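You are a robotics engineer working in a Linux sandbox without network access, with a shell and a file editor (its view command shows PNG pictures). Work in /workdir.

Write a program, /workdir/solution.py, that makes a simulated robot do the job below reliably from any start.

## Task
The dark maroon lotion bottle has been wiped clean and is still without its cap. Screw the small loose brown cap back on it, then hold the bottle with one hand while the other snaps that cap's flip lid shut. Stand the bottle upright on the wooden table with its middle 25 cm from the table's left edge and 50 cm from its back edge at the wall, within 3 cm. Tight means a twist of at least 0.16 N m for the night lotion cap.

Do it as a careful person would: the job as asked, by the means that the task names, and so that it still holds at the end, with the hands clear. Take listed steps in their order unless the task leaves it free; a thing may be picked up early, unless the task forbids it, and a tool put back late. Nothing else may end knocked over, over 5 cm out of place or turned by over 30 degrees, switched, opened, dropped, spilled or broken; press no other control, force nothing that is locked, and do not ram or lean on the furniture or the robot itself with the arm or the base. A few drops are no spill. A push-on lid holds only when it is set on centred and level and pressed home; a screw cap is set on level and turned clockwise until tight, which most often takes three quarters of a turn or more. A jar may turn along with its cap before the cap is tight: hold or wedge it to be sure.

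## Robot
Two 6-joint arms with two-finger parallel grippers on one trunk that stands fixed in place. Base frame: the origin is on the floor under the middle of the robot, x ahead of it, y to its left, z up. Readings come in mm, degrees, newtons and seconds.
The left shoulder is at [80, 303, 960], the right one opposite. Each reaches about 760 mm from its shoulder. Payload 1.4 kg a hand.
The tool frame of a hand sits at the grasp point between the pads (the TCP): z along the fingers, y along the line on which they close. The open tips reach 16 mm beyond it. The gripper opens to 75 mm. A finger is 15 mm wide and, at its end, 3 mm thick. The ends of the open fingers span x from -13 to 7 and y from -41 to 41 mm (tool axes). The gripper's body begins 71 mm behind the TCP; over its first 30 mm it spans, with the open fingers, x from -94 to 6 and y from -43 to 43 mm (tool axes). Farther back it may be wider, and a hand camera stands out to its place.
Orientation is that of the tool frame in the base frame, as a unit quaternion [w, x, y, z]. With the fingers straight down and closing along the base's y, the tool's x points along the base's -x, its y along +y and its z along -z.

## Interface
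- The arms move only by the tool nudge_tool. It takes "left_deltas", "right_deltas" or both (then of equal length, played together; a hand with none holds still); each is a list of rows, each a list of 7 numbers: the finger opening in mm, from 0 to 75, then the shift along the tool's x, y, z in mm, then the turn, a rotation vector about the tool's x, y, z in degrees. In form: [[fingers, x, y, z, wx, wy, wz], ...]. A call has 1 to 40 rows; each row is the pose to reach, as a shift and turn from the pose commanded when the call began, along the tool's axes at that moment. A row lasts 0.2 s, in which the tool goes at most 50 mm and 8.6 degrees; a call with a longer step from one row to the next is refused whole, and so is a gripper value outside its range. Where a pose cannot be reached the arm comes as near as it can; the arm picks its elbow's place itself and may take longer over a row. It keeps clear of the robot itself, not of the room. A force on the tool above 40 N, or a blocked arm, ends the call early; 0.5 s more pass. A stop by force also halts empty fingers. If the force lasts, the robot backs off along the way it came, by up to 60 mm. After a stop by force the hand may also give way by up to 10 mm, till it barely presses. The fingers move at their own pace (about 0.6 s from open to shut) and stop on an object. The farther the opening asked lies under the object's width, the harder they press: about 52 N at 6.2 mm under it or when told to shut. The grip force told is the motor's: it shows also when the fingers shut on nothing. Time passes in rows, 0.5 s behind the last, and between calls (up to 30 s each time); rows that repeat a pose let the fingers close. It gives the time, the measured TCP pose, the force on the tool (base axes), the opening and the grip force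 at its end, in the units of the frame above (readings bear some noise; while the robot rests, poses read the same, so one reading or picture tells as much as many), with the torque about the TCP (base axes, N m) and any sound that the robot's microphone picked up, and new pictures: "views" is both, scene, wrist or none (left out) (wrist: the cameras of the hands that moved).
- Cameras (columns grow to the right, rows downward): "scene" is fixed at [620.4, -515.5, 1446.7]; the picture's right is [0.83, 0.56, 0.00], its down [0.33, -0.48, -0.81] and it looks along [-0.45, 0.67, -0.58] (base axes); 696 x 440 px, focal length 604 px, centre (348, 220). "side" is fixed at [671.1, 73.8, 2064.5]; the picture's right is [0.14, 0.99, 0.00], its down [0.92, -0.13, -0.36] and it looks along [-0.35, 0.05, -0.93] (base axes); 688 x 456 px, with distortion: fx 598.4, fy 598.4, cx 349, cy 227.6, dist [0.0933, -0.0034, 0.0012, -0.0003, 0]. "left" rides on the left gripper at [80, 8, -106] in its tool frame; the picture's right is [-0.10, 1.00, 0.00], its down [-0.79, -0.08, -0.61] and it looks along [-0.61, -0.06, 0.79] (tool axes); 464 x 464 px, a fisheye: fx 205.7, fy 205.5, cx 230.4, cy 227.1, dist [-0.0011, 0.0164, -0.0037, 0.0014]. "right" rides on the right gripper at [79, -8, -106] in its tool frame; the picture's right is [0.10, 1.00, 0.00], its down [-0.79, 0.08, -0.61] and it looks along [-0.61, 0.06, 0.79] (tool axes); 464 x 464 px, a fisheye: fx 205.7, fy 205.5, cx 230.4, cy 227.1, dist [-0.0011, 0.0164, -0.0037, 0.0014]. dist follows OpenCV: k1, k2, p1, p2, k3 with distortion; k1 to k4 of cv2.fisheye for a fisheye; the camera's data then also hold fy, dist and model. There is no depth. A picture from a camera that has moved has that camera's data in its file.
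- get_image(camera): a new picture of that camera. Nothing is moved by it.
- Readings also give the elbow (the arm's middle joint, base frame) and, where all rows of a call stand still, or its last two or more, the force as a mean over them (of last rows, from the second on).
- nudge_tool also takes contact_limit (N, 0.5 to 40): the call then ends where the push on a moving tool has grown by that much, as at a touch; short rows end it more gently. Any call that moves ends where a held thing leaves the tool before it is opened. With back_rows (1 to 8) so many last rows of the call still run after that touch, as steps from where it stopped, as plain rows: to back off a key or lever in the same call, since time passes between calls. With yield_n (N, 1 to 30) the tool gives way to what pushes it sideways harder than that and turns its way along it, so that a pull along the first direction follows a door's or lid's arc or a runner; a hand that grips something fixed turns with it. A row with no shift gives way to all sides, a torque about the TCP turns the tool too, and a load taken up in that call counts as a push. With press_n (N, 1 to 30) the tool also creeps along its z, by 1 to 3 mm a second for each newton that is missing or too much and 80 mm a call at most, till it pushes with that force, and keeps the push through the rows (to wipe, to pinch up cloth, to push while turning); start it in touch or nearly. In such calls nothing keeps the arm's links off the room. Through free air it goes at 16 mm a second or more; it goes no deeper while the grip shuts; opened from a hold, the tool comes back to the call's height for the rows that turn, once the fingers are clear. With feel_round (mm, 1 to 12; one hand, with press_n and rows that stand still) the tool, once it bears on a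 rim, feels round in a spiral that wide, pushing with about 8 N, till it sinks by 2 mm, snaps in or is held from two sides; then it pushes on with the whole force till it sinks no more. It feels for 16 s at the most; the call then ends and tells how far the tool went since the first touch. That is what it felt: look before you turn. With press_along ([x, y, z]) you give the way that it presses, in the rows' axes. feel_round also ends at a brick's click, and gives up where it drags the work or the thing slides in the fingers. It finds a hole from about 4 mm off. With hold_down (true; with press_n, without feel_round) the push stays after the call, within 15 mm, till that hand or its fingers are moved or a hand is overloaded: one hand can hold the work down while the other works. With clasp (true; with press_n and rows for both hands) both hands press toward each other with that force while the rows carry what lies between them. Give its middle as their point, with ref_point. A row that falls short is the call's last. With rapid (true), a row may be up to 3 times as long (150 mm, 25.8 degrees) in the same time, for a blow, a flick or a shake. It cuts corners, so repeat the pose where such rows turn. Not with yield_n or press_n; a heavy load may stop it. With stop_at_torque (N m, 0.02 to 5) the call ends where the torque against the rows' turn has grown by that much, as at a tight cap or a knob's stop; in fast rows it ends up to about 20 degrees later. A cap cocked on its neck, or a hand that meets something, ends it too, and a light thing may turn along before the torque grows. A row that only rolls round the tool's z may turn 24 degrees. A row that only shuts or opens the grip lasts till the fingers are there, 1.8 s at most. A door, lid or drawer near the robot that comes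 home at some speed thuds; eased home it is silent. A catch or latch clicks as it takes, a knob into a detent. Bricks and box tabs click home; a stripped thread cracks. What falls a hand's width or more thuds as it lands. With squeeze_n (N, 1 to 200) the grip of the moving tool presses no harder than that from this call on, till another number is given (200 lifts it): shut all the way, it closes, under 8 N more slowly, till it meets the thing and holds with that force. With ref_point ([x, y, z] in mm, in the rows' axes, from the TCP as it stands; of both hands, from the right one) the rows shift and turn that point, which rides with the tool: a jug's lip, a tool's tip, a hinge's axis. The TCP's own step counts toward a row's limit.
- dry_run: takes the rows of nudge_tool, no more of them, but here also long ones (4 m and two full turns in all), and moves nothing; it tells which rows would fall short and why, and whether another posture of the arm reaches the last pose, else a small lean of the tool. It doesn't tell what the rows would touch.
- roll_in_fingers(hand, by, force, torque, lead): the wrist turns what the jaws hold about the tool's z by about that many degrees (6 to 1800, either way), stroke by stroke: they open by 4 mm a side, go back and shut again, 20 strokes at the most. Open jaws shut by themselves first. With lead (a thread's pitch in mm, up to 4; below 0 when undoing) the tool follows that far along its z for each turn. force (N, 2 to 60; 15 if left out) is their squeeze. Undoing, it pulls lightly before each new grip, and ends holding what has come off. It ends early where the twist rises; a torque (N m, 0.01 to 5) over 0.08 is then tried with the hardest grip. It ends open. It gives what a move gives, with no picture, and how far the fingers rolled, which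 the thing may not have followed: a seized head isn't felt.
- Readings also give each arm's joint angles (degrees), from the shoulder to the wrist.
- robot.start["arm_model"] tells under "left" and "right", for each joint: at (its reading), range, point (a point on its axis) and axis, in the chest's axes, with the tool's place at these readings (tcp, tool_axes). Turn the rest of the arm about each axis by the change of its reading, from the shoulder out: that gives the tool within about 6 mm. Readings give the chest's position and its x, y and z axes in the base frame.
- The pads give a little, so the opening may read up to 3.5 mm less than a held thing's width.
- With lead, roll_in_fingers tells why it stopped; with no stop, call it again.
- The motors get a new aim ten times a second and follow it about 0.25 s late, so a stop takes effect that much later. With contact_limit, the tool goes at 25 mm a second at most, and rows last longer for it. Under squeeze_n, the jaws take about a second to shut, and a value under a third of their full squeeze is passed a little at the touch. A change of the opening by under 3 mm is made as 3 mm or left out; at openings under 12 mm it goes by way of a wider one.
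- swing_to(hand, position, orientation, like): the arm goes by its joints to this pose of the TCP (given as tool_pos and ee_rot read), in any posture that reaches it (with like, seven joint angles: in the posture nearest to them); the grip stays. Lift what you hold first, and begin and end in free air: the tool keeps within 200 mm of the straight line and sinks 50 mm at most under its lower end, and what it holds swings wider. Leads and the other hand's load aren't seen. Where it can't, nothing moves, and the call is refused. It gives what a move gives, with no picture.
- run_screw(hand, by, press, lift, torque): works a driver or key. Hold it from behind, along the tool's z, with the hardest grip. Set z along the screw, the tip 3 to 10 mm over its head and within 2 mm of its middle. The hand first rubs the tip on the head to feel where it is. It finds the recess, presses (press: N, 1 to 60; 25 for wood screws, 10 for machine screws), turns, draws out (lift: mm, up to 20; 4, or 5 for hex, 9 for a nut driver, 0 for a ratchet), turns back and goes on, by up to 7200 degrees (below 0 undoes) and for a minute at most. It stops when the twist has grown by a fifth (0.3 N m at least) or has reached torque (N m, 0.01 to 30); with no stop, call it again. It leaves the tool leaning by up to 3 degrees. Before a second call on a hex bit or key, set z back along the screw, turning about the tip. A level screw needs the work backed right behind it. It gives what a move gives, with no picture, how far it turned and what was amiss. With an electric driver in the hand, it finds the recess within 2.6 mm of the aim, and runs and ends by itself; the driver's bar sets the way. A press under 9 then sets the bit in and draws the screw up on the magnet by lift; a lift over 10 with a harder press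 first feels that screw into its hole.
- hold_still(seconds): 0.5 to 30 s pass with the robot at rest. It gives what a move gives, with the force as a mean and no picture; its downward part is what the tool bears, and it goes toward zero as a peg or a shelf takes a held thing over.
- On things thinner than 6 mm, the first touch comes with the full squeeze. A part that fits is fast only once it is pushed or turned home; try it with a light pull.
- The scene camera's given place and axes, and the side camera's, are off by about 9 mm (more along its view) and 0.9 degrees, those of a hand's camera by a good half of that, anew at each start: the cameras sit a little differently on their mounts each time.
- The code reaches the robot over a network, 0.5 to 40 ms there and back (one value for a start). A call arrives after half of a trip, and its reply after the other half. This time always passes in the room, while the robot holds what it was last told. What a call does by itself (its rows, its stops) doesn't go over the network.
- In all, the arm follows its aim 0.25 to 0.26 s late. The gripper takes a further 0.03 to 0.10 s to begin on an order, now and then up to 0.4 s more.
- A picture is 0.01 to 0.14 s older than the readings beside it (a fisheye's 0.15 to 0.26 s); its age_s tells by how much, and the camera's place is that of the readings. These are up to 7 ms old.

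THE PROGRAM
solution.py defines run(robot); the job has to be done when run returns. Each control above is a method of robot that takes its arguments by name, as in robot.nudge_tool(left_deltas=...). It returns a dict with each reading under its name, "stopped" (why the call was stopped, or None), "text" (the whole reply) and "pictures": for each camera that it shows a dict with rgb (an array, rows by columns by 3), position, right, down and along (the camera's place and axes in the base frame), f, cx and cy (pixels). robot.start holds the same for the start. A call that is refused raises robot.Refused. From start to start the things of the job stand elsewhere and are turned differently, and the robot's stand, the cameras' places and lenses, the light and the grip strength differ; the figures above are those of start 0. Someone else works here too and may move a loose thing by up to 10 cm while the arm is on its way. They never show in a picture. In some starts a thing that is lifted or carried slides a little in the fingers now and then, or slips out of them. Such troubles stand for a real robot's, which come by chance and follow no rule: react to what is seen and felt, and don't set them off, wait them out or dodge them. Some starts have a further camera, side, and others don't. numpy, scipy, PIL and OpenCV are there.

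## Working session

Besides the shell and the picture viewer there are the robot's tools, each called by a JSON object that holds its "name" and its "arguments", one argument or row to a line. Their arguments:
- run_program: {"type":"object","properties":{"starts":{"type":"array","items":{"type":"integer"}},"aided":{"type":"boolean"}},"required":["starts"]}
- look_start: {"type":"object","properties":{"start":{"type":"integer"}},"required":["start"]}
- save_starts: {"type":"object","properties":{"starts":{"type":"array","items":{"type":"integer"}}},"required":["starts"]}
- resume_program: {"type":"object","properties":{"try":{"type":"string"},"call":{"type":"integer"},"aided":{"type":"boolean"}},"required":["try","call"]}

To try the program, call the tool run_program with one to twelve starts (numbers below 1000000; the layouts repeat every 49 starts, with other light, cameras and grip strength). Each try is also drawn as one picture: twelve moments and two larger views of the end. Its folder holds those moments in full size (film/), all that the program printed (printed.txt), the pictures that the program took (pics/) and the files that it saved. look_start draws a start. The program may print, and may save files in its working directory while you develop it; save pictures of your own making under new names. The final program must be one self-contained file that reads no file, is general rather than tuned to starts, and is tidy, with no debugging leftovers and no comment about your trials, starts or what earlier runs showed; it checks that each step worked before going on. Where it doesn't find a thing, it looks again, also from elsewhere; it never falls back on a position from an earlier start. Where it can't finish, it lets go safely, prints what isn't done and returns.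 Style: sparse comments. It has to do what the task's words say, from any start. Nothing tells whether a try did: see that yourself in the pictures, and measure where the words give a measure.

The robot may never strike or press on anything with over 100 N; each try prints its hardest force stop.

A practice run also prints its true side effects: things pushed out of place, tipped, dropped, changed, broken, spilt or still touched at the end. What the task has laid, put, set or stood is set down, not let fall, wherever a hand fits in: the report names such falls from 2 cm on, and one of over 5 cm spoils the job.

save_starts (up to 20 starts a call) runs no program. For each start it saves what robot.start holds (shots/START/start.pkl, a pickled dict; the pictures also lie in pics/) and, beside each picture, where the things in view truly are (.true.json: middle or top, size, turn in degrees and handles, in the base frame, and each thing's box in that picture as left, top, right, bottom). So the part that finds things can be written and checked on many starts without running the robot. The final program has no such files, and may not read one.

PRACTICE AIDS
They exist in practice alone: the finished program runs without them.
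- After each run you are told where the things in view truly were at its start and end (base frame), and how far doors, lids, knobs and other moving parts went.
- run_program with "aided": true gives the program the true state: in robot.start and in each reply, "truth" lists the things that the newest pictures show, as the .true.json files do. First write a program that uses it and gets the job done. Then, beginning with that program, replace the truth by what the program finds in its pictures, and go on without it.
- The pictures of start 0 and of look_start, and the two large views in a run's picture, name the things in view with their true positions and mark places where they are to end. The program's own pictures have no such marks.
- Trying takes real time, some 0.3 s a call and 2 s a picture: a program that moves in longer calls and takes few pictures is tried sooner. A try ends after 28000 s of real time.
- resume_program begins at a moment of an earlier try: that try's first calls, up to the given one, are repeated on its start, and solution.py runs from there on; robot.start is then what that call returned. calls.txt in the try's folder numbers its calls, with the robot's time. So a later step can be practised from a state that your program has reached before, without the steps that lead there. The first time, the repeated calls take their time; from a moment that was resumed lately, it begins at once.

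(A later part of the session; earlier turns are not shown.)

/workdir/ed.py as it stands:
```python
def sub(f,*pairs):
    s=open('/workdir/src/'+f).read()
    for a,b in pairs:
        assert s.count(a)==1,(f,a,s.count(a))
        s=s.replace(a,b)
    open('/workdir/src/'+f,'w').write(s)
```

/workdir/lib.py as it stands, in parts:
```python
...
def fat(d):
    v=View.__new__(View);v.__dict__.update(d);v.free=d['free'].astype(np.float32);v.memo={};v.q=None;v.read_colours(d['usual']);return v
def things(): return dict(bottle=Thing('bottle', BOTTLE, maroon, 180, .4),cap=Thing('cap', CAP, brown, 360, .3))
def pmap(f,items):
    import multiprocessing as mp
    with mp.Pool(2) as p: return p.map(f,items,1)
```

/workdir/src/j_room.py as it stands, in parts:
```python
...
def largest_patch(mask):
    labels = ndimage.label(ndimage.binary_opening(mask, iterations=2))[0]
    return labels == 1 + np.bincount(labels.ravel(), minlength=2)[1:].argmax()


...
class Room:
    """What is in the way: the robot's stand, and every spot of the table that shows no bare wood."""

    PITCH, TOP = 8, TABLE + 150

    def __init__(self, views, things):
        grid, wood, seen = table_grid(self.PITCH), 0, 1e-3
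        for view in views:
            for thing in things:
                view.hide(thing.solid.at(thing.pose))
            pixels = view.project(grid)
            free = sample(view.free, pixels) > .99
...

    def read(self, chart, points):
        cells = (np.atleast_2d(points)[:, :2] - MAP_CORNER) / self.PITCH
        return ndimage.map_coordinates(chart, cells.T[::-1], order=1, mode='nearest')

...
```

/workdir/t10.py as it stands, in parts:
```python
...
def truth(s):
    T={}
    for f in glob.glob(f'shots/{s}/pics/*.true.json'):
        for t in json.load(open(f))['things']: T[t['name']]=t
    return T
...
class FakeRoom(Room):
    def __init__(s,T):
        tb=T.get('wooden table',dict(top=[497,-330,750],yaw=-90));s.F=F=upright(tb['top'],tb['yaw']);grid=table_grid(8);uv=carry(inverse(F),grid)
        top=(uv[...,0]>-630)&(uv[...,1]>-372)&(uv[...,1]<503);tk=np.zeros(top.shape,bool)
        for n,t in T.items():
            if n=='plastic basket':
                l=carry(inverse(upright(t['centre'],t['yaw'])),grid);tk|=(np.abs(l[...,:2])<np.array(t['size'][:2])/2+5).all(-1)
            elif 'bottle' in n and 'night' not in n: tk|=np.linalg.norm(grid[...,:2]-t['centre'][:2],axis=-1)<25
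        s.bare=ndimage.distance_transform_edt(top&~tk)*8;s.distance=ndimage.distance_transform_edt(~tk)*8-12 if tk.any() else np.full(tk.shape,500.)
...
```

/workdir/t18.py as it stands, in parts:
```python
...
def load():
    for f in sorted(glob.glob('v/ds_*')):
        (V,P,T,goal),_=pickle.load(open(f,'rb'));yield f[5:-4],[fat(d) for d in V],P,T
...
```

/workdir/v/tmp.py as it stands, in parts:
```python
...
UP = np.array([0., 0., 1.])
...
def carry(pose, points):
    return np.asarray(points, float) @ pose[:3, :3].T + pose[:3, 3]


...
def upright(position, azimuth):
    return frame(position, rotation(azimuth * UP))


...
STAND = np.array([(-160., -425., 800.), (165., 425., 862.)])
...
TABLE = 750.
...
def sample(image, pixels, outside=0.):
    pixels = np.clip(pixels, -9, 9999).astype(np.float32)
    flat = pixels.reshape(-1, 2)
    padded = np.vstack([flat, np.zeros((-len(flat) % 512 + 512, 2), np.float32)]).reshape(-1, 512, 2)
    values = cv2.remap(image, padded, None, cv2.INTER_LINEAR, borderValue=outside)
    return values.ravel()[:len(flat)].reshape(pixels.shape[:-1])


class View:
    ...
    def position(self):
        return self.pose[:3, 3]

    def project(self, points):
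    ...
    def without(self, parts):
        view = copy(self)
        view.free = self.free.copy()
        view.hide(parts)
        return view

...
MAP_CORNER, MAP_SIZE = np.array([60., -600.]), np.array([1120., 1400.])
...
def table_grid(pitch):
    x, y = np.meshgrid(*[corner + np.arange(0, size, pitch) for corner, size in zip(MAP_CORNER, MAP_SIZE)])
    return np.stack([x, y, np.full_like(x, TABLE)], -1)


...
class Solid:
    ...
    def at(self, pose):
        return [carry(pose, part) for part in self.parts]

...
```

```bash
cd /workdir && cat src/d_view.py src/h_eyes.py src/i_things.py src/dev.py p4.py p6.py lib.py
```

```text
# ---------------------------------------------------------------- pictures

TABLE = 750.


def camera_pose(picture):
    return frame_from_axes(picture['position'], [picture['right'], picture['down'], picture['along']])


def ramp(values, zero, one):
    return np.clip((values - zero) / (one - zero), 0, 1)


def blur(image, sigma):
    return cv2.GaussianBlur(image, (0, 0), sigma)


def sample(image, pixels, outside=0.):
    pixels = np.clip(pixels, -9, 9999).astype(np.float32)
    flat = pixels.reshape(-1, 2)
    padded = np.vstack([flat, np.zeros((-len(flat) % 512 + 512, 2), np.float32)]).reshape(-1, 512, 2)
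    values = cv2.remap(image, padded, None, cv2.INTER_LINEAR, borderValue=outside)
    return values.ravel()[:len(flat)].reshape(pixels.shape[:-1])


class View:
    """A picture with its lens, its pose and what its colours tell."""

    def __init__(self, name, picture):
        self.name, self.rgb = name, np.asarray(picture['rgb'])
        self.pose = self.given = camera_pose(picture)
        self.focal = np.array([picture['f'], picture.get('fy') or picture['f']], float)
        self.centre = np.array([picture['cx'], picture['cy']], float)
        self.fisheye = picture.get('model') == 'fisheye'
        self.dist = np.r_[picture.get('dist', []), np.zeros(5)]
        self.q, self.memo = None, {}
        self.free = np.ones(self.rgb.shape[:2], np.float32)
        if self.fisheye:
            rows, columns = np.indices(self.free.shape)
            self.free[np.hypot(columns - self.centre[0], rows - self.centre[1]) > min(self.free.shape) / 2 - 6] = 0

    @property
    def position(self):
        return self.pose[:3, 3]

    def project(self, points):
        local = (np.asarray(points, float) - self.position) @ self.pose[:3, :3]
        xy, z, k = local[..., :2], local[..., 2:], self.dist
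        if self.fisheye:
            r = np.linalg.norm(xy, axis=-1, keepdims=True) + 1e-9
            t = np.arctan2(r, z)
            t2 = np.minimum(t * t, 2)
            xy = xy / r * t * (1 + t2 * (k[0] + t2 * (k[1] + t2 * (k[2] + t2 * k[3]))))
        else:
            xy = xy / np.maximum(z, 1e-3)
            r2 = np.minimum((xy ** 2).sum(-1, keepdims=True), 1.5)
            skew = 2 * (xy @ k[[3, 2]])[..., None]
            xy = xy * (1 + r2 * (k[0] + r2 * (k[1] + r2 * k[4])) + np.clip(skew, -.1, .1)) + r2 * k[[3, 2]]
        return xy * self.focal + self.centre

    def hide(self, parts):
        """Leave out the pixels that these convex pieces cover."""
        mask = np.zeros(self.free.shape, np.uint8)
        for part in parts:
            if ((part - self.position) @ self.pose[:3, 2]).min() > (-30 if self.fisheye else 50):
                pixels = np.clip(self.project(part), -2000, 3000)
                cv2.fillConvexPoly(mask, cv2.convexHull(np.round(pixels).astype(np.int32)), 1)
        self.free[cv2.dilate(mask, np.ones((3, 3), np.uint8)) > 0] = 0

    def without(self, parts):
        view = copy(self)
        view.free = self.free.copy()
        view.hide(parts)
        return view

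    def read_colours(self, usual):
        """Rate each pixel against the wood's colour; returns that colour's hue and saturation."""
        red, green, blue = cv2.split(blur(self.rgb.astype(np.float32), .9))
        chroma = np.maximum(red - blue, 1)
        hue, saturation = (green - blue) / chroma, chroma / (red + 1)
        likely = (hue > .4) & (hue < .66) & (saturation > .55) & (red > 45) & (self.free > 0)
        if likely.sum() > 8000:
            usual = np.median(hue[likely]), np.median(saturation[likely])
        self.tint = (green - blue - usual[0] * (red - blue)) / np.maximum(chroma, 14)
        self.saturation = saturation / usual[1]
        wood = ((np.abs(self.tint) < .075) & (self.saturation > .62) & (red > 30) & (self.free > 0)).astype(np.uint8)
        wood = cv2.morphologyEx(wood, cv2.MORPH_OPEN, np.ones((3, 3), np.uint8))
        self.wood = cv2.morphologyEx(wood, cv2.MORPH_CLOSE, np.ones((3, 3), np.uint8)).astype(np.float32)
        self.inner_wood = cv2.erode(self.wood, np.ones((5, 5), np.uint8), borderValue=0)
        light = self.rgb[..., :2].astype(np.float32).sum(-1)
        self.brightness = (red + green) / np.median(light[self.wood > 0] if self.wood.any() else light + 1)
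        self.log_light = np.log(light + 10)
        self.soft_light = blur(self.log_light, 1.6)
        gloss = (blue - (1 - usual[1]) * red) / (red + 25)
        self.contrasts = green, np.maximum(green - blue, 0), np.float32(1000 * np.exp(-3.3 * np.clip(gloss, -.05, 1)))
        self.glare = (ramp(self.saturation, .55, .35) * ramp(self.brightness, .35, .6)).astype(np.float32)
        return usual

    def footprint(self, points):
        """The length on the table that a pixel covers, along the line of sight."""
        ray = points - self.position
        return (ray ** 2).sum(-1) / np.abs(ray[..., 2]) / self.focal[0]


# ---------------------------------------------------------------- cameras

GOOD_MATCH = .3
MAP_DOUBT = np.diag([.4, .4, .4, .08, .08, .08]) ** 2


class Eyes:
    """Takes pictures and finds where the cameras truly were."""

    def __init__(self, rig):
        self.rig = rig
        self.fixed = {name: None for name in rig.robot.start['pictures'] if name not in HANDS}
        self.colours, self.keys, self.mounts = {}, [], {hand: [] for hand in HANDS}
        self.coarse, self.fine = Mosaic(4), Mosaic(2)

    def take(self, name):
        view = View(name, self.rig.robot.get_image(camera=name)['pictures'][name])
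        own = self.rig.arms.get(name)
        if own:
            if not self.keys:
                self.find_mount(own, view)
            view.q, view.pose = own.q, own.camera(own.q)
            view.hide([carry(own.pose(), part) for part in gripper_parts(own.grip)[:-1]])
        elif self.fixed[name] is not None:
            view.pose = self.fixed[name]
        view.unmasked = view.free.copy()
        view.hide(STAND_FRONT)
        for arm in self.rig.arms.values():
            if arm is not own and self.keys:
                view.hide(arm.parts(arm.q, arm.grip))
        self.colours[name] = view.read_colours(self.colours.get(name, (.53, .75)))
        return view

    def find_mount(self, arm, view):
        """Where the camera truly sits on its hand, from where it sees the fingertips."""
        view.pose, view.contrasts = inverse(arm.read) @ view.given, [blur(view.rgb[..., 1].astype(np.float32), .9)]
        tool, quality, _ = fit([view], Fingertips(arm.grip), np.eye(4), np.array([5, 5, 6, .4, .4, .4]))
        if quality > .48:
            self.mounts[arm.name].append(difference(tool, np.eye(4)))
            arm.mount = inverse(displaced(np.eye(4), np.median(self.mounts[arm.name], 0))) @ view.pose

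    def look(self, arm):
        """A picture from the hand; matching it to the map teaches the arm where it truly is."""
        view = self.take(arm.name)
        expected, doubt = view.pose, arm.doubt(arm.q) + MAP_DOUBT
        if np.sqrt(np.diag(doubt))[3:].max() > .6:
            self.locate(view, doubt)
        else:
            self.coarse.align(view, expected, doubt, 3, 350)
        agreement, information = self.fine.align(view, expected, 4 * doubt, 6, 350)
        error, noise = difference(view.pose, expected), np.linalg.inv(information + 1e-4 * np.eye(6)) + MAP_DOUBT
        if agreement > GOOD_MATCH and error @ np.linalg.solve(doubt + noise, error) < 150 * agreement:
            arm.learn(arm.q, view.pose, noise)
        view.pose = arm.camera(arm.q)
        return view

    def overviews(self):
        return [self.take(name) for name, pose in self.fixed.items() if pose is not None]

    def joint_doubt(self, views):
        doubt = np.diag(np.tile(FIXED_CAMERA_ERROR ** 2, len(views)))
        for hand, arm in self.rig.arms.items():
            own = [k for k, view in enumerate(views) if view.name == hand]
            if own:
                known = [(views[k].q, arm.sources(views[k].q)[1]) for k in own]
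                rows = (6 * np.array(own)[:, None] + np.arange(6)).ravel()
                doubt[np.ix_(rows, rows)] = arm.covariance(known, known)
        return doubt

    def locate(self, view, doubt):
        """Match a view to the map, with a search as wide as its pose is in doubt."""
        expected, spread = view.pose, np.sqrt(np.diag(doubt))
        for widen in (0, 1):
            view.pose = expected
            axes = [np.arange(-int(2.2 * s / step + .5 + widen), int(2.2 * s / step + .5 + widen) + 1) * step
                    for s, step in zip(spread[3:], (4, 4, 2.5))]
            self.coarse.search(view, box(*axes), 40 + 25 * spread[3:].max() + 30 * widen)
            self.coarse.align(view, expected, 4 * doubt, 4, 200)
            agreement, _ = self.coarse.align(view, expected, 4 * doubt, 6)
            if agreement > GOOD_MATCH + .1:
                return True
        view.pose = expected
        return False

    def teach(self):
        for arm in self.rig.arms.values():
            arm.samples = []
        for view in self.keys:
            if view.q is None:
                self.fixed[view.name] = view.pose
            else:
                self.rig.arms[view.name].learn(view.q, view.pose, MAP_DOUBT)

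    def make_map(self, views):
        """Join the views one by one, the one that overlaps most first, then settle them all together."""
        def overlap(view):
            window, _, weight = self.coarse.flatten(view)
            return (weight * (np.minimum(self.coarse.weight[window], 1) if self.keys else 1)).sum()

        views, self.keys = list(views), []
        while views:
            view = max([v for v in views if v.q is None and not self.keys] or views, key=overlap)
            views.remove(view)
            doubt = np.diag(FIXED_CAMERA_ERROR ** 2)
            if view.q is not None:
                arm = self.rig.arms[view.name]
                view.given, view.pose, doubt = arm.sources(view.q)[0], arm.camera(view.q), arm.doubt(view.q)
            loose = np.diag([6, 6, 4, .5, .5, .5]) ** 2
            if not self.keys or self.locate(view, doubt + loose):
                self.keys.append(view)
                self.coarse.adjust(self.keys, self.joint_doubt(self.keys), 3)
                self.teach()
        self.fine.adjust(self.keys, self.joint_doubt(self.keys), 6)
        self.coarse.build(self.keys)
        self.teach()


# ---------------------------------------------------------------- the bottle and its cap

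def ring(length, width, height, squareness=2, count=28):
    angles = np.arange(count) * 2 * np.pi / count
    circle = np.column_stack([np.cos(angles), np.sin(angles)])
    circle /= np.linalg.norm(circle, squareness, axis=1, keepdims=True)
    return np.column_stack([circle * (length, width), np.full(count, height)])


def disc(radius, foot, top):
    return np.vstack([ring(radius, radius, foot), ring(radius, radius, top)])


@lru_cache(None)
def cap_solid(lid_angle):
    """The cap stands on its origin, with the lid's hinge toward x."""
    swing = turned(np.eye(4), (14.3, 0, 19), (0, lid_angle, 0))
    lid = [carry(swing, part) for part in (disc(13.8, 19.8, 24.3), box((-15, -10), (-6.7, 6.7), (22.3, 24.3)))]
    core = [ring(8, 8, 6, count=6), ring(8, 8, 14, count=6), carry(swing, box((-4.5, 4.5), (-6, 0, 6), (22,)))]
    return Solid(disc(14.4, 0, 17.8), box((13, 18), (-3, 3), (17, 20)), *lid, core=np.vstack(core),
                 face=ring(14.2, 14.2, 17.8) if lid_angle > 60 else None)


NECK_TOP, CAP_SEAT, LID_OPEN = 130, 121.5, 100
BODY = np.vstack([ring(23.7, 14.3, 0, 2.55), ring(27.3, 16.6, 8, 2.55), ring(27.3, 16.6, 106, 2.55),
                  ring(21.3, 15.8, 116, 2.55), ring(13.8, 12.9, 121, 2.3)])
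BODY_CORE = np.vstack([box((-10, 10), (-5, 5), (40, 70, 95, 112)), box((-19, 19), (-5, 5), (60, 85, 105))])
BOTTLE = Solid(BODY, disc(10, 115, NECK_TOP), core=BODY_CORE)
CAPPED_BOTTLE = Solid(BODY, disc(14.4, CAP_SEAT, CAP_SEAT + 24.3), core=BODY_CORE)
CAP = cap_solid(LID_OPEN)


def maroon(view):
    return ramp(view.tint, -.17, -.27) * ramp(view.brightness, .9, .6) - .5 * view.wood * ramp(view.tint, -.06, -.03)


def brown(view):
    return ramp(view.tint, -.04, -.085) * ramp(view.tint, -.26, -.17) - view.wood * ramp(view.tint, -.05, -.025)


def maroon_or_brown(view):
    return np.maximum(maroon(view), .5 * brown(view))


class Thing:
    """A loose thing: what it looks like, and where it was last seen."""

    def __init__(self, name, solid, colour, symmetry, least):
        self.name, self.solid, self.colour = name, solid, colour
        self.symmetry, self.least = symmetry, least
        self.pose = None

    @property
    def place(self):
        return self.pose[:3, 3]

    @property
    def yaw(self):
        return azimuth_of(self.pose[:3, 0])

    def evidence(self, view):
        if self.colour not in view.memo:
            view.memo[self.colour] = (self.colour(view) * (1 - view.glare)).astype(np.float32)
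        return view.memo[self.colour] * view.free

    def showing(self, views, pose):
        """The nearest of the views that have this pose in sight."""
        core = carry(pose, self.solid.core)
        views = [view for view in views if sample(view.free, view.project(core)).mean() > .4]
        return sorted(views, key=lambda view: np.linalg.norm(view.position - pose[:3, 3]) / view.focal[0])[:5]

    def match(self, views, expected, spread, scales=(1, .6, .35, .2)):
        """The pose near the expected one, and a score from its outline and colour that passes 1 where it is real."""
        views = self.showing(views, expected)
        if not views:
            return expected, 0.
        pose, quality, _ = fit(views, self.solid, expected, np.array(spread, float), scales)
        pixels = [view.project(carry(pose, self.solid.core)) for view in views]
        colour = sum(sample(self.evidence(view), px).sum() for view, px in zip(views, pixels))
        colour /= sum(sample(view.free * (1 - .85 * view.glare), px).sum() for view, px in zip(views, pixels)) + 1
        return pose, quality / self.least * ramp(colour, 0, .45)

    def covered(self, views, pose):
        """How much of the thing's colour lies within its outline at this pose."""
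        parts = self.solid.at(pose)
        return max(sum(self.evidence(view)[view.without(parts).free < view.free].sum() for view in views), 0)

    def votes(self, views, places, points):
        """How well these points of the thing fall on its colour at each place; a larger image counts for more."""
        return sum((sample(self.evidence(view), view.project(places[:, None] + points)).mean(1)
                    * (1 + 200 / np.linalg.norm(places - view.position, axis=1)) for view in views), 0 * places[:, 0])

    def best_near(self, views, place):
        """Try each turn at the place that suits it best."""
        views, found = self.showing(views, upright(place, 0)), []
        near = place + box(range(-48, 49, 6), range(-48, 49, 6), (0,))
        for yaw in range(0, self.symmetry, 30):
            votes = self.votes(views, near, carry(upright((0, 0, 0), yaw), self.solid.points[::2]))
            found.append(self.match(views, upright(near[votes.argmax()], yaw), [5, 5, 0, 0, 0, 12], (1, .4)))
        return max(found, key=lambda item: item[1] * self.covered(views, item[0]))[0]

    def search(self, views, region, pitch=4):
        """The best upright pose anywhere on the region (a mask of the table's grid), and its score."""
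        grid, votes = table_grid(pitch), np.full(region.shape, -1.)
        heights = np.percentile(self.solid.core[:, 2], [10, 30, 50, 70 if self.symmetry < 360 else 60])
        votes[region] = self.votes(views, grid[region], heights[:, None] * UP)
        votes = ndimage.gaussian_filter(np.maximum(votes, -1), 1.2)
        peaks = (votes == ndimage.maximum_filter(votes, 9)) & (votes > max(.3, .3 * votes.max()))
        best = None, 0.
        for place in grid[peaks][np.argsort(-votes[peaks])[:5]]:
            pose, score = self.match(views, self.best_near(views, place), [4, 4, 0, 0, 0, 10])
            shown = max(sample(view.free, view.project(carry(pose, self.solid.points))).mean() for view in views)
            best = max(best, (pose, score * ramp(shown, .4, .8)), key=lambda found: found[1])
            if best[1] > 1.3:
                break
        return best


import pickle, sys, time as _time, traceback
np.set_printoptions(precision=1, suppress=True, linewidth=200)


class Spy:
    def __init__(s, robot, loud=False):
        s.r = robot; s.start = dict(robot.start); s.Refused = robot.Refused
        s.past = []
        if 'arm_model' not in robot.start or robot.start['t'] > 0:
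            name, n = open('/workdir/replay.txt').read().split(); f = open('/workdir/runs/%s/calls.pkl' % name, 'rb')
            s.start = pickle.load(f)[2]; s.past = [pickle.load(f) for _ in range(int(n))]
        s.f = open('calls.pkl', 'wb'); pickle.dump(('start', {}, s.start), s.f); s.n = 0; s.loud = loud; s.t = 0
        s.truth = {}; s.keep(s.start); s.txt = open('log.txt', 'w')
    def keep(s, r):
        s.t = r.get('t', s.t)
        for t in r.get('truth') or []: s.truth[t['name']] = t
    def say(s, *a):
        print('[%d %.0f]' % (s.n, s.t), *['%.2f' % x if isinstance(x, (float, np.floating)) else x for x in a], file=s.txt, flush=True)
    def __getattr__(s, name):
        def call(**k):
            if s.n < len(s.past):
                assert s.past[s.n][0] == name, (s.n, name)
                r = s.past[s.n][2]
            else: r = getattr(s.r, name)(**k)
            s.n += 1; s.keep(r)
            pickle.dump((name, k, dict(r)), s.f); s.f.flush()
            for l in r['text'].split('\n'):
                if l.strip() and not l.startswith(('left_', 'right_', 'chest', 't:')) and 'allow a turn' not in l and l != 'taken': s.say('   |', l[:300])
            return r
        return call


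def instrument(spy):
    say = spy.say
    def yp(P): return 'none' if P is None else '(%.1f %.1f %.1f y%.0f t%.1f)' % (*P[:3, 3], azimuth_of(P[:3, 0]), np.degrees(np.arccos(min(P[2, 2], 1))))
    def tr(name):
        t = spy.truth.get('night lotion ' + name)
        return 'T-' if not t else 'T(%.0f %.0f %.0f y%.0f t%.0f)' % (*t['centre'][:2], t['foot_top_z'][0], wrap(t['yaw'] + 90 * (name == 'cap')), t['tilt'])
    def hook(cls, name, after=None, before=None):
        if not hasattr(cls, name): return
        f = getattr(cls, name)
        def g(self, *a, **k):
            if before: before(self, *a)
            try: r = f(self, *a, **k)
            except Failure as e:
                if not getattr(e, 'told', 0): say('FAILURE in', name, ':', e); e.told = 1
                raise
            if after: after(self, r, *a)
            return r
        setattr(cls, name, g)
    def gname(g):
        z = g.pose[:3, 2]; up = g.pose[2, 0] > 1e-6
        return 'az%d p%d%s w%d' % (wrap(azimuth_of(g.pose[:3, 1]) + (90 if up else -90)), round(np.degrees(np.arcsin(-z[2]))), 'u' * int(up), g.width)
    hook(Mosaic, 'align', lambda s, r, v, *a: setattr(v, 'match', r[0]))
    hook(Eyes, 'make_map', lambda s, r, v: say('map', ' '.join('%s %.2f' % (x.name[:2], getattr(x, 'match', 1)) for x in v), [len(m) for m in s.mounts.values()]))
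    ns = []
    def looked(s, v, arm):
        if v.match < .45 or len(arm.samples) == ns[-1]: say('   look', arm.name, v.match, 'learnt', len(arm.samples) - ns[-1])
    hook(Eyes, 'look', looked, lambda s, arm: ns.append(len(arm.samples)))
    last = {}
    hook(Thing, 'match', lambda s, r, *a: last.update(score=r[1]))
    hook(Thing, 'search', lambda s, r, *a: (last.update(score=r[1]), say('   search', s.name, r[1])))
    hook(Hands, 'spot', lambda s, r, th, v: say('   spot', th.name, last.get('score'), yp(th.pose), tr(th.name)))
    hook(Hands, 'track', lambda s, r, th, v: say('   spot=', th.name, last.get('score'), yp(th.pose), tr(th.name)))
    def surveyed(s, r):
        tb = spy.truth.get('wooden table')
        say('goal', s.goal, tb and np.array(tb['top']) - 380 * heading(tb['yaw']) + 3 * heading(tb['yaw'] + 90))
    hook(Hands, 'survey', surveyed)
    hook(Hands, 'take', before=lambda s, a, th, g: say('take', a.name, th.name, gname(g)))
    hook(Hands, 'close_in', lambda s, r, a, th, g: say('   grip', a.grip, 'vs plan', difference(s.loads[a][1], g.pose)))
    hook(Hands, 'inspect', lambda s, r, a, *x: say('   inspect', difference(r, last['held']), 'g', a.grip, yp(s.loads[a][0].pose), tr(s.loads[a][0].name)), lambda s, a, *x: last.update(held=s.loads[a][1]))
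    hook(Hands, 'bring', before=lambda s, a, e: say('bring', a.name, yp(e)))
    for n in 'withdraw put_cap_back centre_cap let_go find recover ready_cap hold_bottle screw_cap shut_lid carry_to_goal regrip move_bottle_off go'.split():
        hook(Job, n, before=(lambda s, *a, n=n: say(n)) if n != 'go' else None)
    hook(Job, 'choose_work_place', lambda s, r: say('work', yp(s.work)))
    hook(Job, 'sight_neck', lambda s, r: say('   neck', last['score'], yp(s.bottle.pose), tr('bottle'), 'cap', yp(s.cap_pose()), tr('cap')))
    hook(Job, 'sight_cap', lambda s, r: say('   sight cap', last['score'], yp(s.cap.pose), tr('cap')))
    hook(Job, 'seat_cap', lambda s, r: say('seated', s.cap_height(), yp(s.cap_pose())))
    tw = []
    hook(Job, 'stroke', lambda s, r, *a: say('stroke', r, 'turn', s.turn, 'h', s.cap_height(), 'g', s.left.grip, *[round(100 * x) for x in s.twists[tw.pop():]]), lambda s, *a: tw.append(len(s.twists)))
    return yp, tr


final_run = run


def run(robot):
    spy = Spy(robot); instrument(spy)
    try:
        final_run(spy)
    except Exception:
        spy.say('CRASH', traceback.format_exc()[-900:]); print('CRASH')


final_run = run


def run(robot):
    spy = Spy(robot); yp, tr = instrument(spy)
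    rng = np.random.default_rng(int(abs(spy.start['left_ft_force'][0] * 977 + spy.start['right_ft_force'][1] * 131 + spy.start['left_tool_pos'][0] * 10)))
    state = dict(k=0, at=set(rng.choice(5, 2, replace=False).tolist()))
    def fool(s):
        if state['k'] in state['at']:
            free = [t for t in s.things if t.pose is not None and all(l.thing is not t for l in s.loads.values())]
            for _ in range(99 * bool(free)):
                th = free[rng.integers(len(free))]
                p = upright(th.place + rng.uniform(25, 100) * heading(rng.uniform(0, 360)), th.yaw + rng.uniform(-40, 40) * rng.integers(2))
                if s.room.margin(p[:3, 3]) > 40 and p[0, 3] > 250 and all(np.linalg.norm(p[:3, 3] - o.place) > 80 for o in s.things if o is not th):
                    spy.say('FOOL', th.name, yp(th.pose), '->', yp(p)); th.pose = p; break
        state['k'] += 1
    for name in 'ready_cap hold_bottle seat_cap move_either'.split():
        def g(s, *a, f=getattr(Job, name)):
            fool(s); return f(s, *a)
        setattr(Job, name, g)
    try:
        final_run(spy)
    except Exception:
        spy.say('CRASH', traceback.format_exc()[-900:]); print('CRASH')
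import glob,pickle,time,sys,os
from mont import montage
exec(''.join(open(f).read() for f in sorted(glob.glob('/workdir/src/[a-y]_*.py'))))
np.set_printoptions(precision=1,suppress=True,linewidth=200)
def calls(name):
    f=open('/workdir/runs/%s/calls.pkl'%name,'rb');out=[]
    while True:
        try: out.append(pickle.load(f))
        except EOFError: return out
class Stub:
    def __init__(s,start): s.start=start
def big(im,k=2): return cv2.resize(np.ascontiguousarray(im[...,::-1]),None,fx=k,fy=k,interpolation=cv2.INTER_CUBIC)
def bright(rgb,g=.6): return (255*(rgb/255.)**g).astype(np.uint8)
def dots(im,px,col,k=2,r=1):
    for p in px: cv2.circle(im,tuple(np.round((np.asarray(p)+.5)*k-.5).astype(int)),r,col,-1)
class Tape:
    def __init__(s,name):
        s.C=calls(name); s.start=s.C[0][2]; s.n=0; s.T={}
        for c in s.C:
            for t in c[2].get('truth') or []: s.T.setdefault(t['name'],t)
    def get_image(s,camera): return s.C[s.n][2]
    def pics(s,g):
        for s.n,(name,k,r) in enumerate(s.C):
            if 'left_tool_pos' in r: g.note(r)
            if name=='get_image': yield k['camera']
def survey(name):
    t=Tape(name);g=Rig(t);e=Eyes(g);V=[e.take(c) for c in t.pics(g)];e.make_map(V);return t,g,e,V
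def overlay(v,shapes,k=4,pad=14,size=None,g=.65):
    P=[v.project(s.outline(v,p)[0]) for s,p in shapes]; A=np.vstack(P); c=(A.min(0)+A.max(0))/2; r=np.ptp(A,axis=0).max()/2+pad
    size=size or 300; k=size/(2*r)
    M=np.array([[k,0,-k*(c[0]-r)],[0,k,-k*(c[1]-r)]])
    im=cv2.warpAffine(np.ascontiguousarray(bright(v.rgb,g)[...,::-1]),M,(size,size),flags=cv2.INTER_CUBIC)
    for px,col in zip(P,[(0,255,0),(255,128,0),(255,0,255)]):
        for p,f in zip(px,sample(v.free,px)): cv2.circle(im,tuple(np.round((M@[*p,1])*8).astype(int)),8,col if f>.5 else (128,128,128),-1,cv2.LINE_AA,3)
    return im
def c17():
    o={}
    for k,d in pickle.load(open('/workdir/v/c17.pkl','rb')).items(): v=View.__new__(View);v.__dict__=d;o[k]=v
    return o
def true_bottle(T): b=T['night lotion bottle'];return upright(np.array(b['centre'])-65*UP,b['yaw'])
def true_cap(T): b=T['night lotion cap'];return upright(np.array(b['centre'])-9*UP,b['yaw']+90)
def cached(name):
    f='/workdir/v/sv_%s.pkl'%name
    if not os.path.exists(f):
        t,g,e,V=survey(name);g.robot=None;pickle.dump((t.T,g,e,V),open(f,'wb'))
    return pickle.load(open(f,'rb'))
def fat(d):
    v=View.__new__(View);v.__dict__.update(d);v.free=d['free'].astype(np.float32);v.memo={};v.q=None;v.read_colours(d['usual']);return v
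def things(): return dict(bottle=Thing('bottle', BOTTLE, maroon, 180, .4),cap=Thing('cap', CAP, brown, 360, .3))
def pmap(f,items):
    import multiprocessing as mp
    with mp.Pool(2) as p: return p.map(f,items,1)
```

```bash
cd /workdir && export OMP_NUM_THREADS=1 OPENBLAS_NUM_THREADS=1 && cp -r src bak/src_028 && python3 - <<'E'
from ed import sub
s=open('src/j_room.py').read()
a=s.index('    PITCH, TOP = 8');b=s.index('    def read(self, chart')
new='''    PITCH, TOP, RIM = 8, TABLE + 150, 75

    def __init__(self, views, things):
        grid = table_grid(self.PITCH)
        views = [view.without([part for thing in things for part in thing.solid.at(thing.pose)]) for view in views]
        wood = self.against_wood(views, grid)[0] > .3
        for thing in things:
            wood |= np.linalg.norm(grid - thing.place, axis=-1) < 40
        table = np.zeros(wood.shape, np.uint8)
        cv2.fillConvexPoly(table, cv2.convexHull(cv2.findNonZero(largest_patch(wood).astype(np.uint8))), 1)
        table = ndimage.binary_erosion(table, iterations=3, border_value=1) & (grid[..., 0] > STAND[1, 0] + 30)
        taken = ndimage.binary_opening(table & ~wood, np.ones((2, 2)))
        share, seen = self.against_wood(views, grid + self.RIM * UP, table)
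        overhung = ndimage.binary_opening(table & (share < .3) & (seen > 1.5), np.ones((2, 2)))
        taken |= overhung & (ndimage.distance_transform_edt(~largest_patch(taken)) * self.PITCH < 50)
        self.bare = ndimage.distance_transform_edt(wood) * self.PITCH
        self.distance = ndimage.distance_transform_edt(~taken) * self.PITCH - 12

    def against_wood(self, views, points, table=None):
        """The share of the views that see wood through each point, and how many of them tell."""
        wood, seen = 0, 1e-3
        for view in views:
            pixels = view.project(points)
            free = sample(view.free, pixels) > .99
            if table is not None:
                ray = points - view.position
                behind = view.position + ray * (TABLE - view.position[2]) / ray[..., 2:]
                free &= sample(table.astype(np.float32), (behind[..., :2] - MAP_CORNER) / self.PITCH) > .99
            wood, seen = wood + sample(view.wood, pixels) * free, seen + free
        return wood / seen, seen

'''
open('src/j_room.py','w').write(s[:a]+new+s[b:])
E
cat > t34.py <<'E'
from lib import *
import json
def one(f):
    (V,poses,T,goal),_=pickle.load(open(f,'rb'));V=[fat(d) for d in V]
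    s=int(f.split('start')[1][:-4])%49;T={}
    for j in glob.glob(f'shots/{s}/pics/*.true.json'):
        for t in json.load(open(j))['things']: T[t['name']]=t
    th=list(things().values())
    for t,p in zip(th,poses): t.pose=p
    Room.RIM=75;r=Room(V,th);Room.RIM=0.1;r0=Room(V,th)
    im=np.full(r.distance.shape+(3,),255,np.uint8);im[r.distance<=-12]=(120,160,255);im[r0.distance<=-12]=0
    im=cv2.resize(im,None,fx=2,fy=2,interpolation=0);px=lambda p:np.round((np.asarray(p)[...,:2]-MAP_CORNER)/4+.5).astype(np.int32)
    for n,t in T.items():
        if n=='plastic basket' or 'bottle' in n or n=='night lotion cap':
            c=carry(upright(t['centre'],t['yaw']),np.array([(1,1,0),(1,-1,0),(-1,-1,0),(-1,1,0)])*np.array(t['size'])/2);cv2.polylines(im,[px(c)],True,(0,200,0))
    cv2.circle(im,tuple(map(int,px(goal))),7,(0,0,255),1)
    cv2.putText(im,f[9:-4],(2,340),0,.4,0);return im
F=sorted(glob.glob('v/ds_*'));print(len(F))
a=int(sys.argv[1]);F=F[a:a+18]
ims=pmap(one,F);ims+=[ims[0]*0]*(18-len(ims))
cv2.imwrite('v/a.png',np.vstack([np.hstack(ims[i:i+6]) for i in (0,6,12)]))
E
ls v/ds_* | wc -l; python3 t34.py 30; grep -n "room.hide\|Room(" src/*.py t10.py
```

```text
50
50
src/l_hands.py:54:        self.room = Room(self.eyes.keys, self.things)
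t10.py:11:class FakeRoom(Room):
t10.py:31:    T=TS[s];j=Sim(Stub(pickle.load(open('shots/0/start.pkl','rb'))));j.notes=[];j.room=FakeRoom(T);j.goal=carry(j.room.F,(-380,3,0))
```

View /workdir/v/a.png

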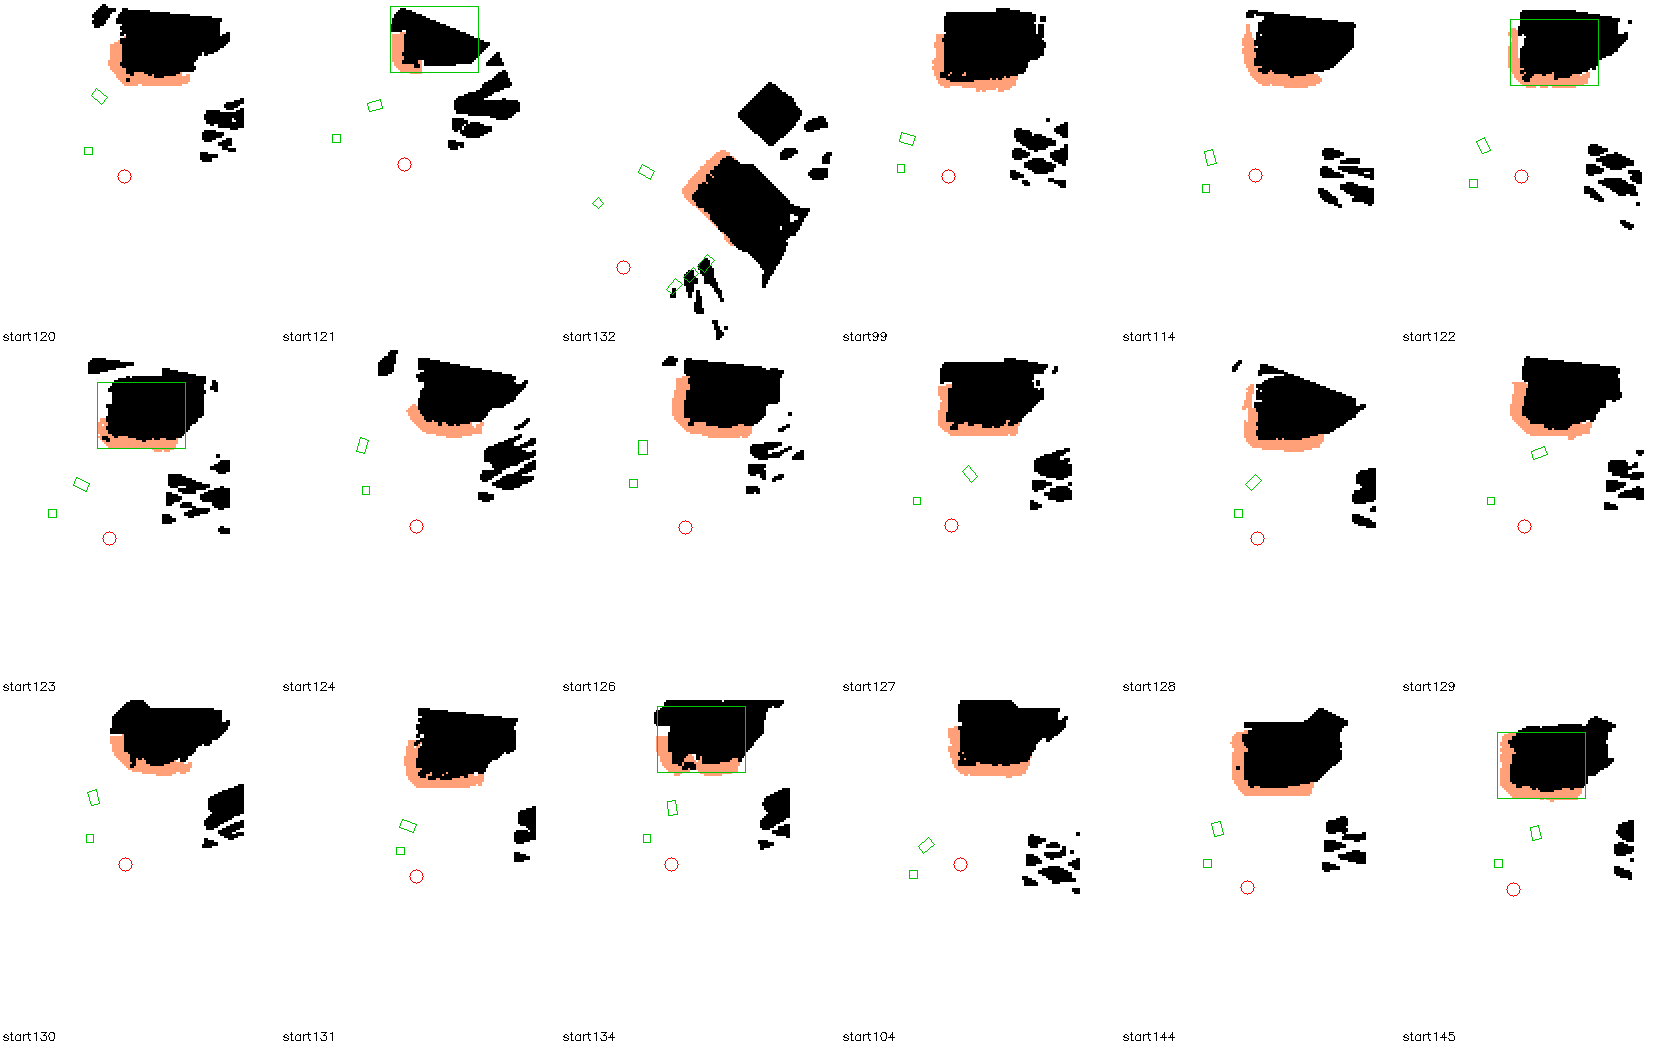

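```bash
cd /workdir && cat t10.py; cat sm.py; ls v/ds_* | sed 's/.*ds_//' | tr '\n' ' '; ls runs | tail -5
```

```text
from lib import *
import json
def truth(s):
    T={}
    for f in glob.glob(f'shots/{s}/pics/*.true.json'):
        for t in json.load(open(f))['things']: T[t['name']]=t
    return T
TS=[truth(s) for s in range(49)]
def rel(T,n):
    tb=T['wooden table'];F=upright(tb['top'],tb['yaw']);return carry(inverse(F),T[n]['centre'])
class FakeRoom(Room):
    def __init__(s,T):
        tb=T.get('wooden table',dict(top=[497,-330,750],yaw=-90));s.F=F=upright(tb['top'],tb['yaw']);grid=table_grid(8);uv=carry(inverse(F),grid)
        top=(uv[...,0]>-630)&(uv[...,1]>-372)&(uv[...,1]<503);tk=np.zeros(top.shape,bool)
        for n,t in T.items():
            if n=='plastic basket':
                l=carry(inverse(upright(t['centre'],t['yaw'])),grid);tk|=(np.abs(l[...,:2])<np.array(t['size'][:2])/2+5).all(-1)
            elif 'bottle' in n and 'night' not in n: tk|=np.linalg.norm(grid[...,:2]-t['centre'][:2],axis=-1)<25
        s.bare=ndimage.distance_transform_edt(top&~tk)*8;s.distance=ndimage.distance_transform_edt(~tk)*8-12 if tk.any() else np.full(tk.shape,500.)
class Sim(Job):
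    def note(s,*a): s.notes.append(' '.join(map(str,a)))
    def park(s,arm): arm.q=arm.solve(PARK[arm.name]);arm.grip=75
    def take(s,arm,thing,grasp):
        s.loads[arm]=Load(thing,grasp.pose,grasp,thing.pose);arm.grip=grasp.width;arm.q=arm.solve(thing.pose@grasp.pose,-3);z=grasp.pose[:3,2]
        s.note(thing.name[0]+arm.name[0].upper(),'p%d%s%s'%(round(np.degrees(np.arcsin(-z[2]))),'u'*int(grasp.pose[2,0]>1e-6),'w'*(grasp.width>50)))
    def bring(s,arm,end):
        thing,held=s.loads[arm][:2];thing.pose=end;arm.q=arm.solve(end@held,-3);s.note('>%d,%d,%d'%(*end[:2,3],thing.yaw))
    def withdraw(s,arm): s.loads.pop(arm,0);s.park(arm)
    def let_go(s,arm): s.loads.pop(arm)
def sim(s,rng=None):
    T=TS[s];j=Sim(Stub(pickle.load(open('shots/0/start.pkl','rb'))));j.notes=[];j.room=FakeRoom(T);j.goal=carry(j.room.F,(-380,3,0))
    j.bottle.pose=true_bottle(T);j.cap.pose=true_cap(T);j.planner=Planner(j.rig,j.room,j.things);j.park(j.left);j.park(j.right)
    if rng:
        for k in range(99):
            th=j.things[rng.integers(2)];p=upright(th.place+rng.uniform(40,100)*heading(rng.uniform(0,360)),th.yaw+rng.uniform(-40,40))
            if j.room.margin(p[:3,3])>25 and j.room.gaps(p[:3,3][None]+60*UP)[0]>40 and all(np.linalg.norm(p[:3,3]-o.place)>70 for o in j.things if o is not th): th.pose=p;break
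    j.note('C%d,%d,%d B%d,%d,%d'%(*j.cap.place[:2],j.cap.yaw,*j.bottle.place[:2],j.bottle.yaw))
    t0=time.time()
    try:
        j.choose_work_place()
        if s==0: j.note('W',j.work[:2,3],round(azimuth_of(j.work[:3,0])))
        j.ready_cap();j.hold_bottle()
        if not j.handy(j.cap.pose): j.note('NOT HANDY')
        if hasattr(j,'carry_to_goal'): j.things.remove(j.cap);j.bottle.solid=CAPPED_BOTTLE;j.carry_to_goal()
    except Failure as e: j.note('FAIL',e)
    return '%d %.0fs '%(s,time.time()-t0)+' '.join(j.notes)
if __name__=='__main__':
    import multiprocessing as mp
    seed=int(sys.argv[1]);S=[int(a) for a in sys.argv[2:]] or range(49)
    def one(s): return sim(s,np.random.default_rng(seed*100+s) if seed else None)
    with mp.Pool(2) as p:
        for l in p.imap(one,S): print(l,flush=True)
"""short summary of dev runs"""
import sys,glob,re,pickle,numpy as np
for p in sorted(q for a in sys.argv[1:] for q in glob.glob('/workdir/runs/%s*'%a)):
    L=open(p+'/log.txt').read().split('\n');out=[]
    for l in L:
        if 'stroke' in l and ' turn ' in l:
            w=l.split();tw=[int(x) for x in w[10:]];out.append('S%s/%s h%.1f g%s m%d'%(w[3].replace('None','-'),w[5],float(w[7]),w[9][:4],np.median(tw) if tw else -1))
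        elif 'FAILURE' in l or 'CRASH' in l: out.append('\n      '+l[:150]+'\n     ')
        elif 'seated' in l: out.append('seated%.1f'%float(l.split()[3]))
        elif 'click' in l: out.append('click')
        elif 'thud' in l or 'crack' in l: out.append(l[:60])
        elif 'inspect' in l:
            v=np.array(re.search(r'inspect \[(.*?)\]',l).group(1).split(),float)
            if np.abs(v).max()>4: out.append('slide%s@%s'%(v.round().astype(int).tolist(),l.split()[0][1:]))
        elif ' goal ' in l:
            v=np.array(re.findall(r'-?\d+\.\d*',l.split('goal')[1]),float);out.append('goal%s'%((v[:2]-v[3:5]).round().astype(int).tolist() if len(v)>3 else '?'))
    print(p.split('/')[-1].replace('start',''),' '.join(out)[:1500])
021_start100.pkl 021_start101.pkl 021_start102.pkl 021_start103.pkl 021_start106.pkl 021_start107.pkl 021_start108.pkl 021_start7.pkl 022_start103.pkl 022_start106.pkl 022_start107.pkl 022_start108.pkl 022_start111.pkl 022_start125.pkl 022_start132.pkl 022_start142.pkl 024_start106.pkl 024_start107.pkl 024_start108.pkl 024_start109.pkl 024_start110.pkl 024_start112.pkl 024_start113.pkl 024_start132.pkl 025_start114.pkl 025_start115.pkl 025_start116.pkl 025_start117.pkl 025_start118.pkl 025_start119.pkl 025_start120.pkl 025_start121.pkl 025_start132.pkl 025_start99.pkl 026_start114.pkl 026_start122.pkl 026_start123.pkl 026_start124.pkl 026_start126.pkl 026_start127.pkl 026_start128.pkl 026_start129.pkl 026_start130.pkl 026_start131.pkl 026_start134.pkl 028_start104.pkl 028_start144.pkl 028_start145.pkl 028_start147.pkl 028_start160.pkl 028_start145
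028_start146
028_start147
028_start160
028_start161
```

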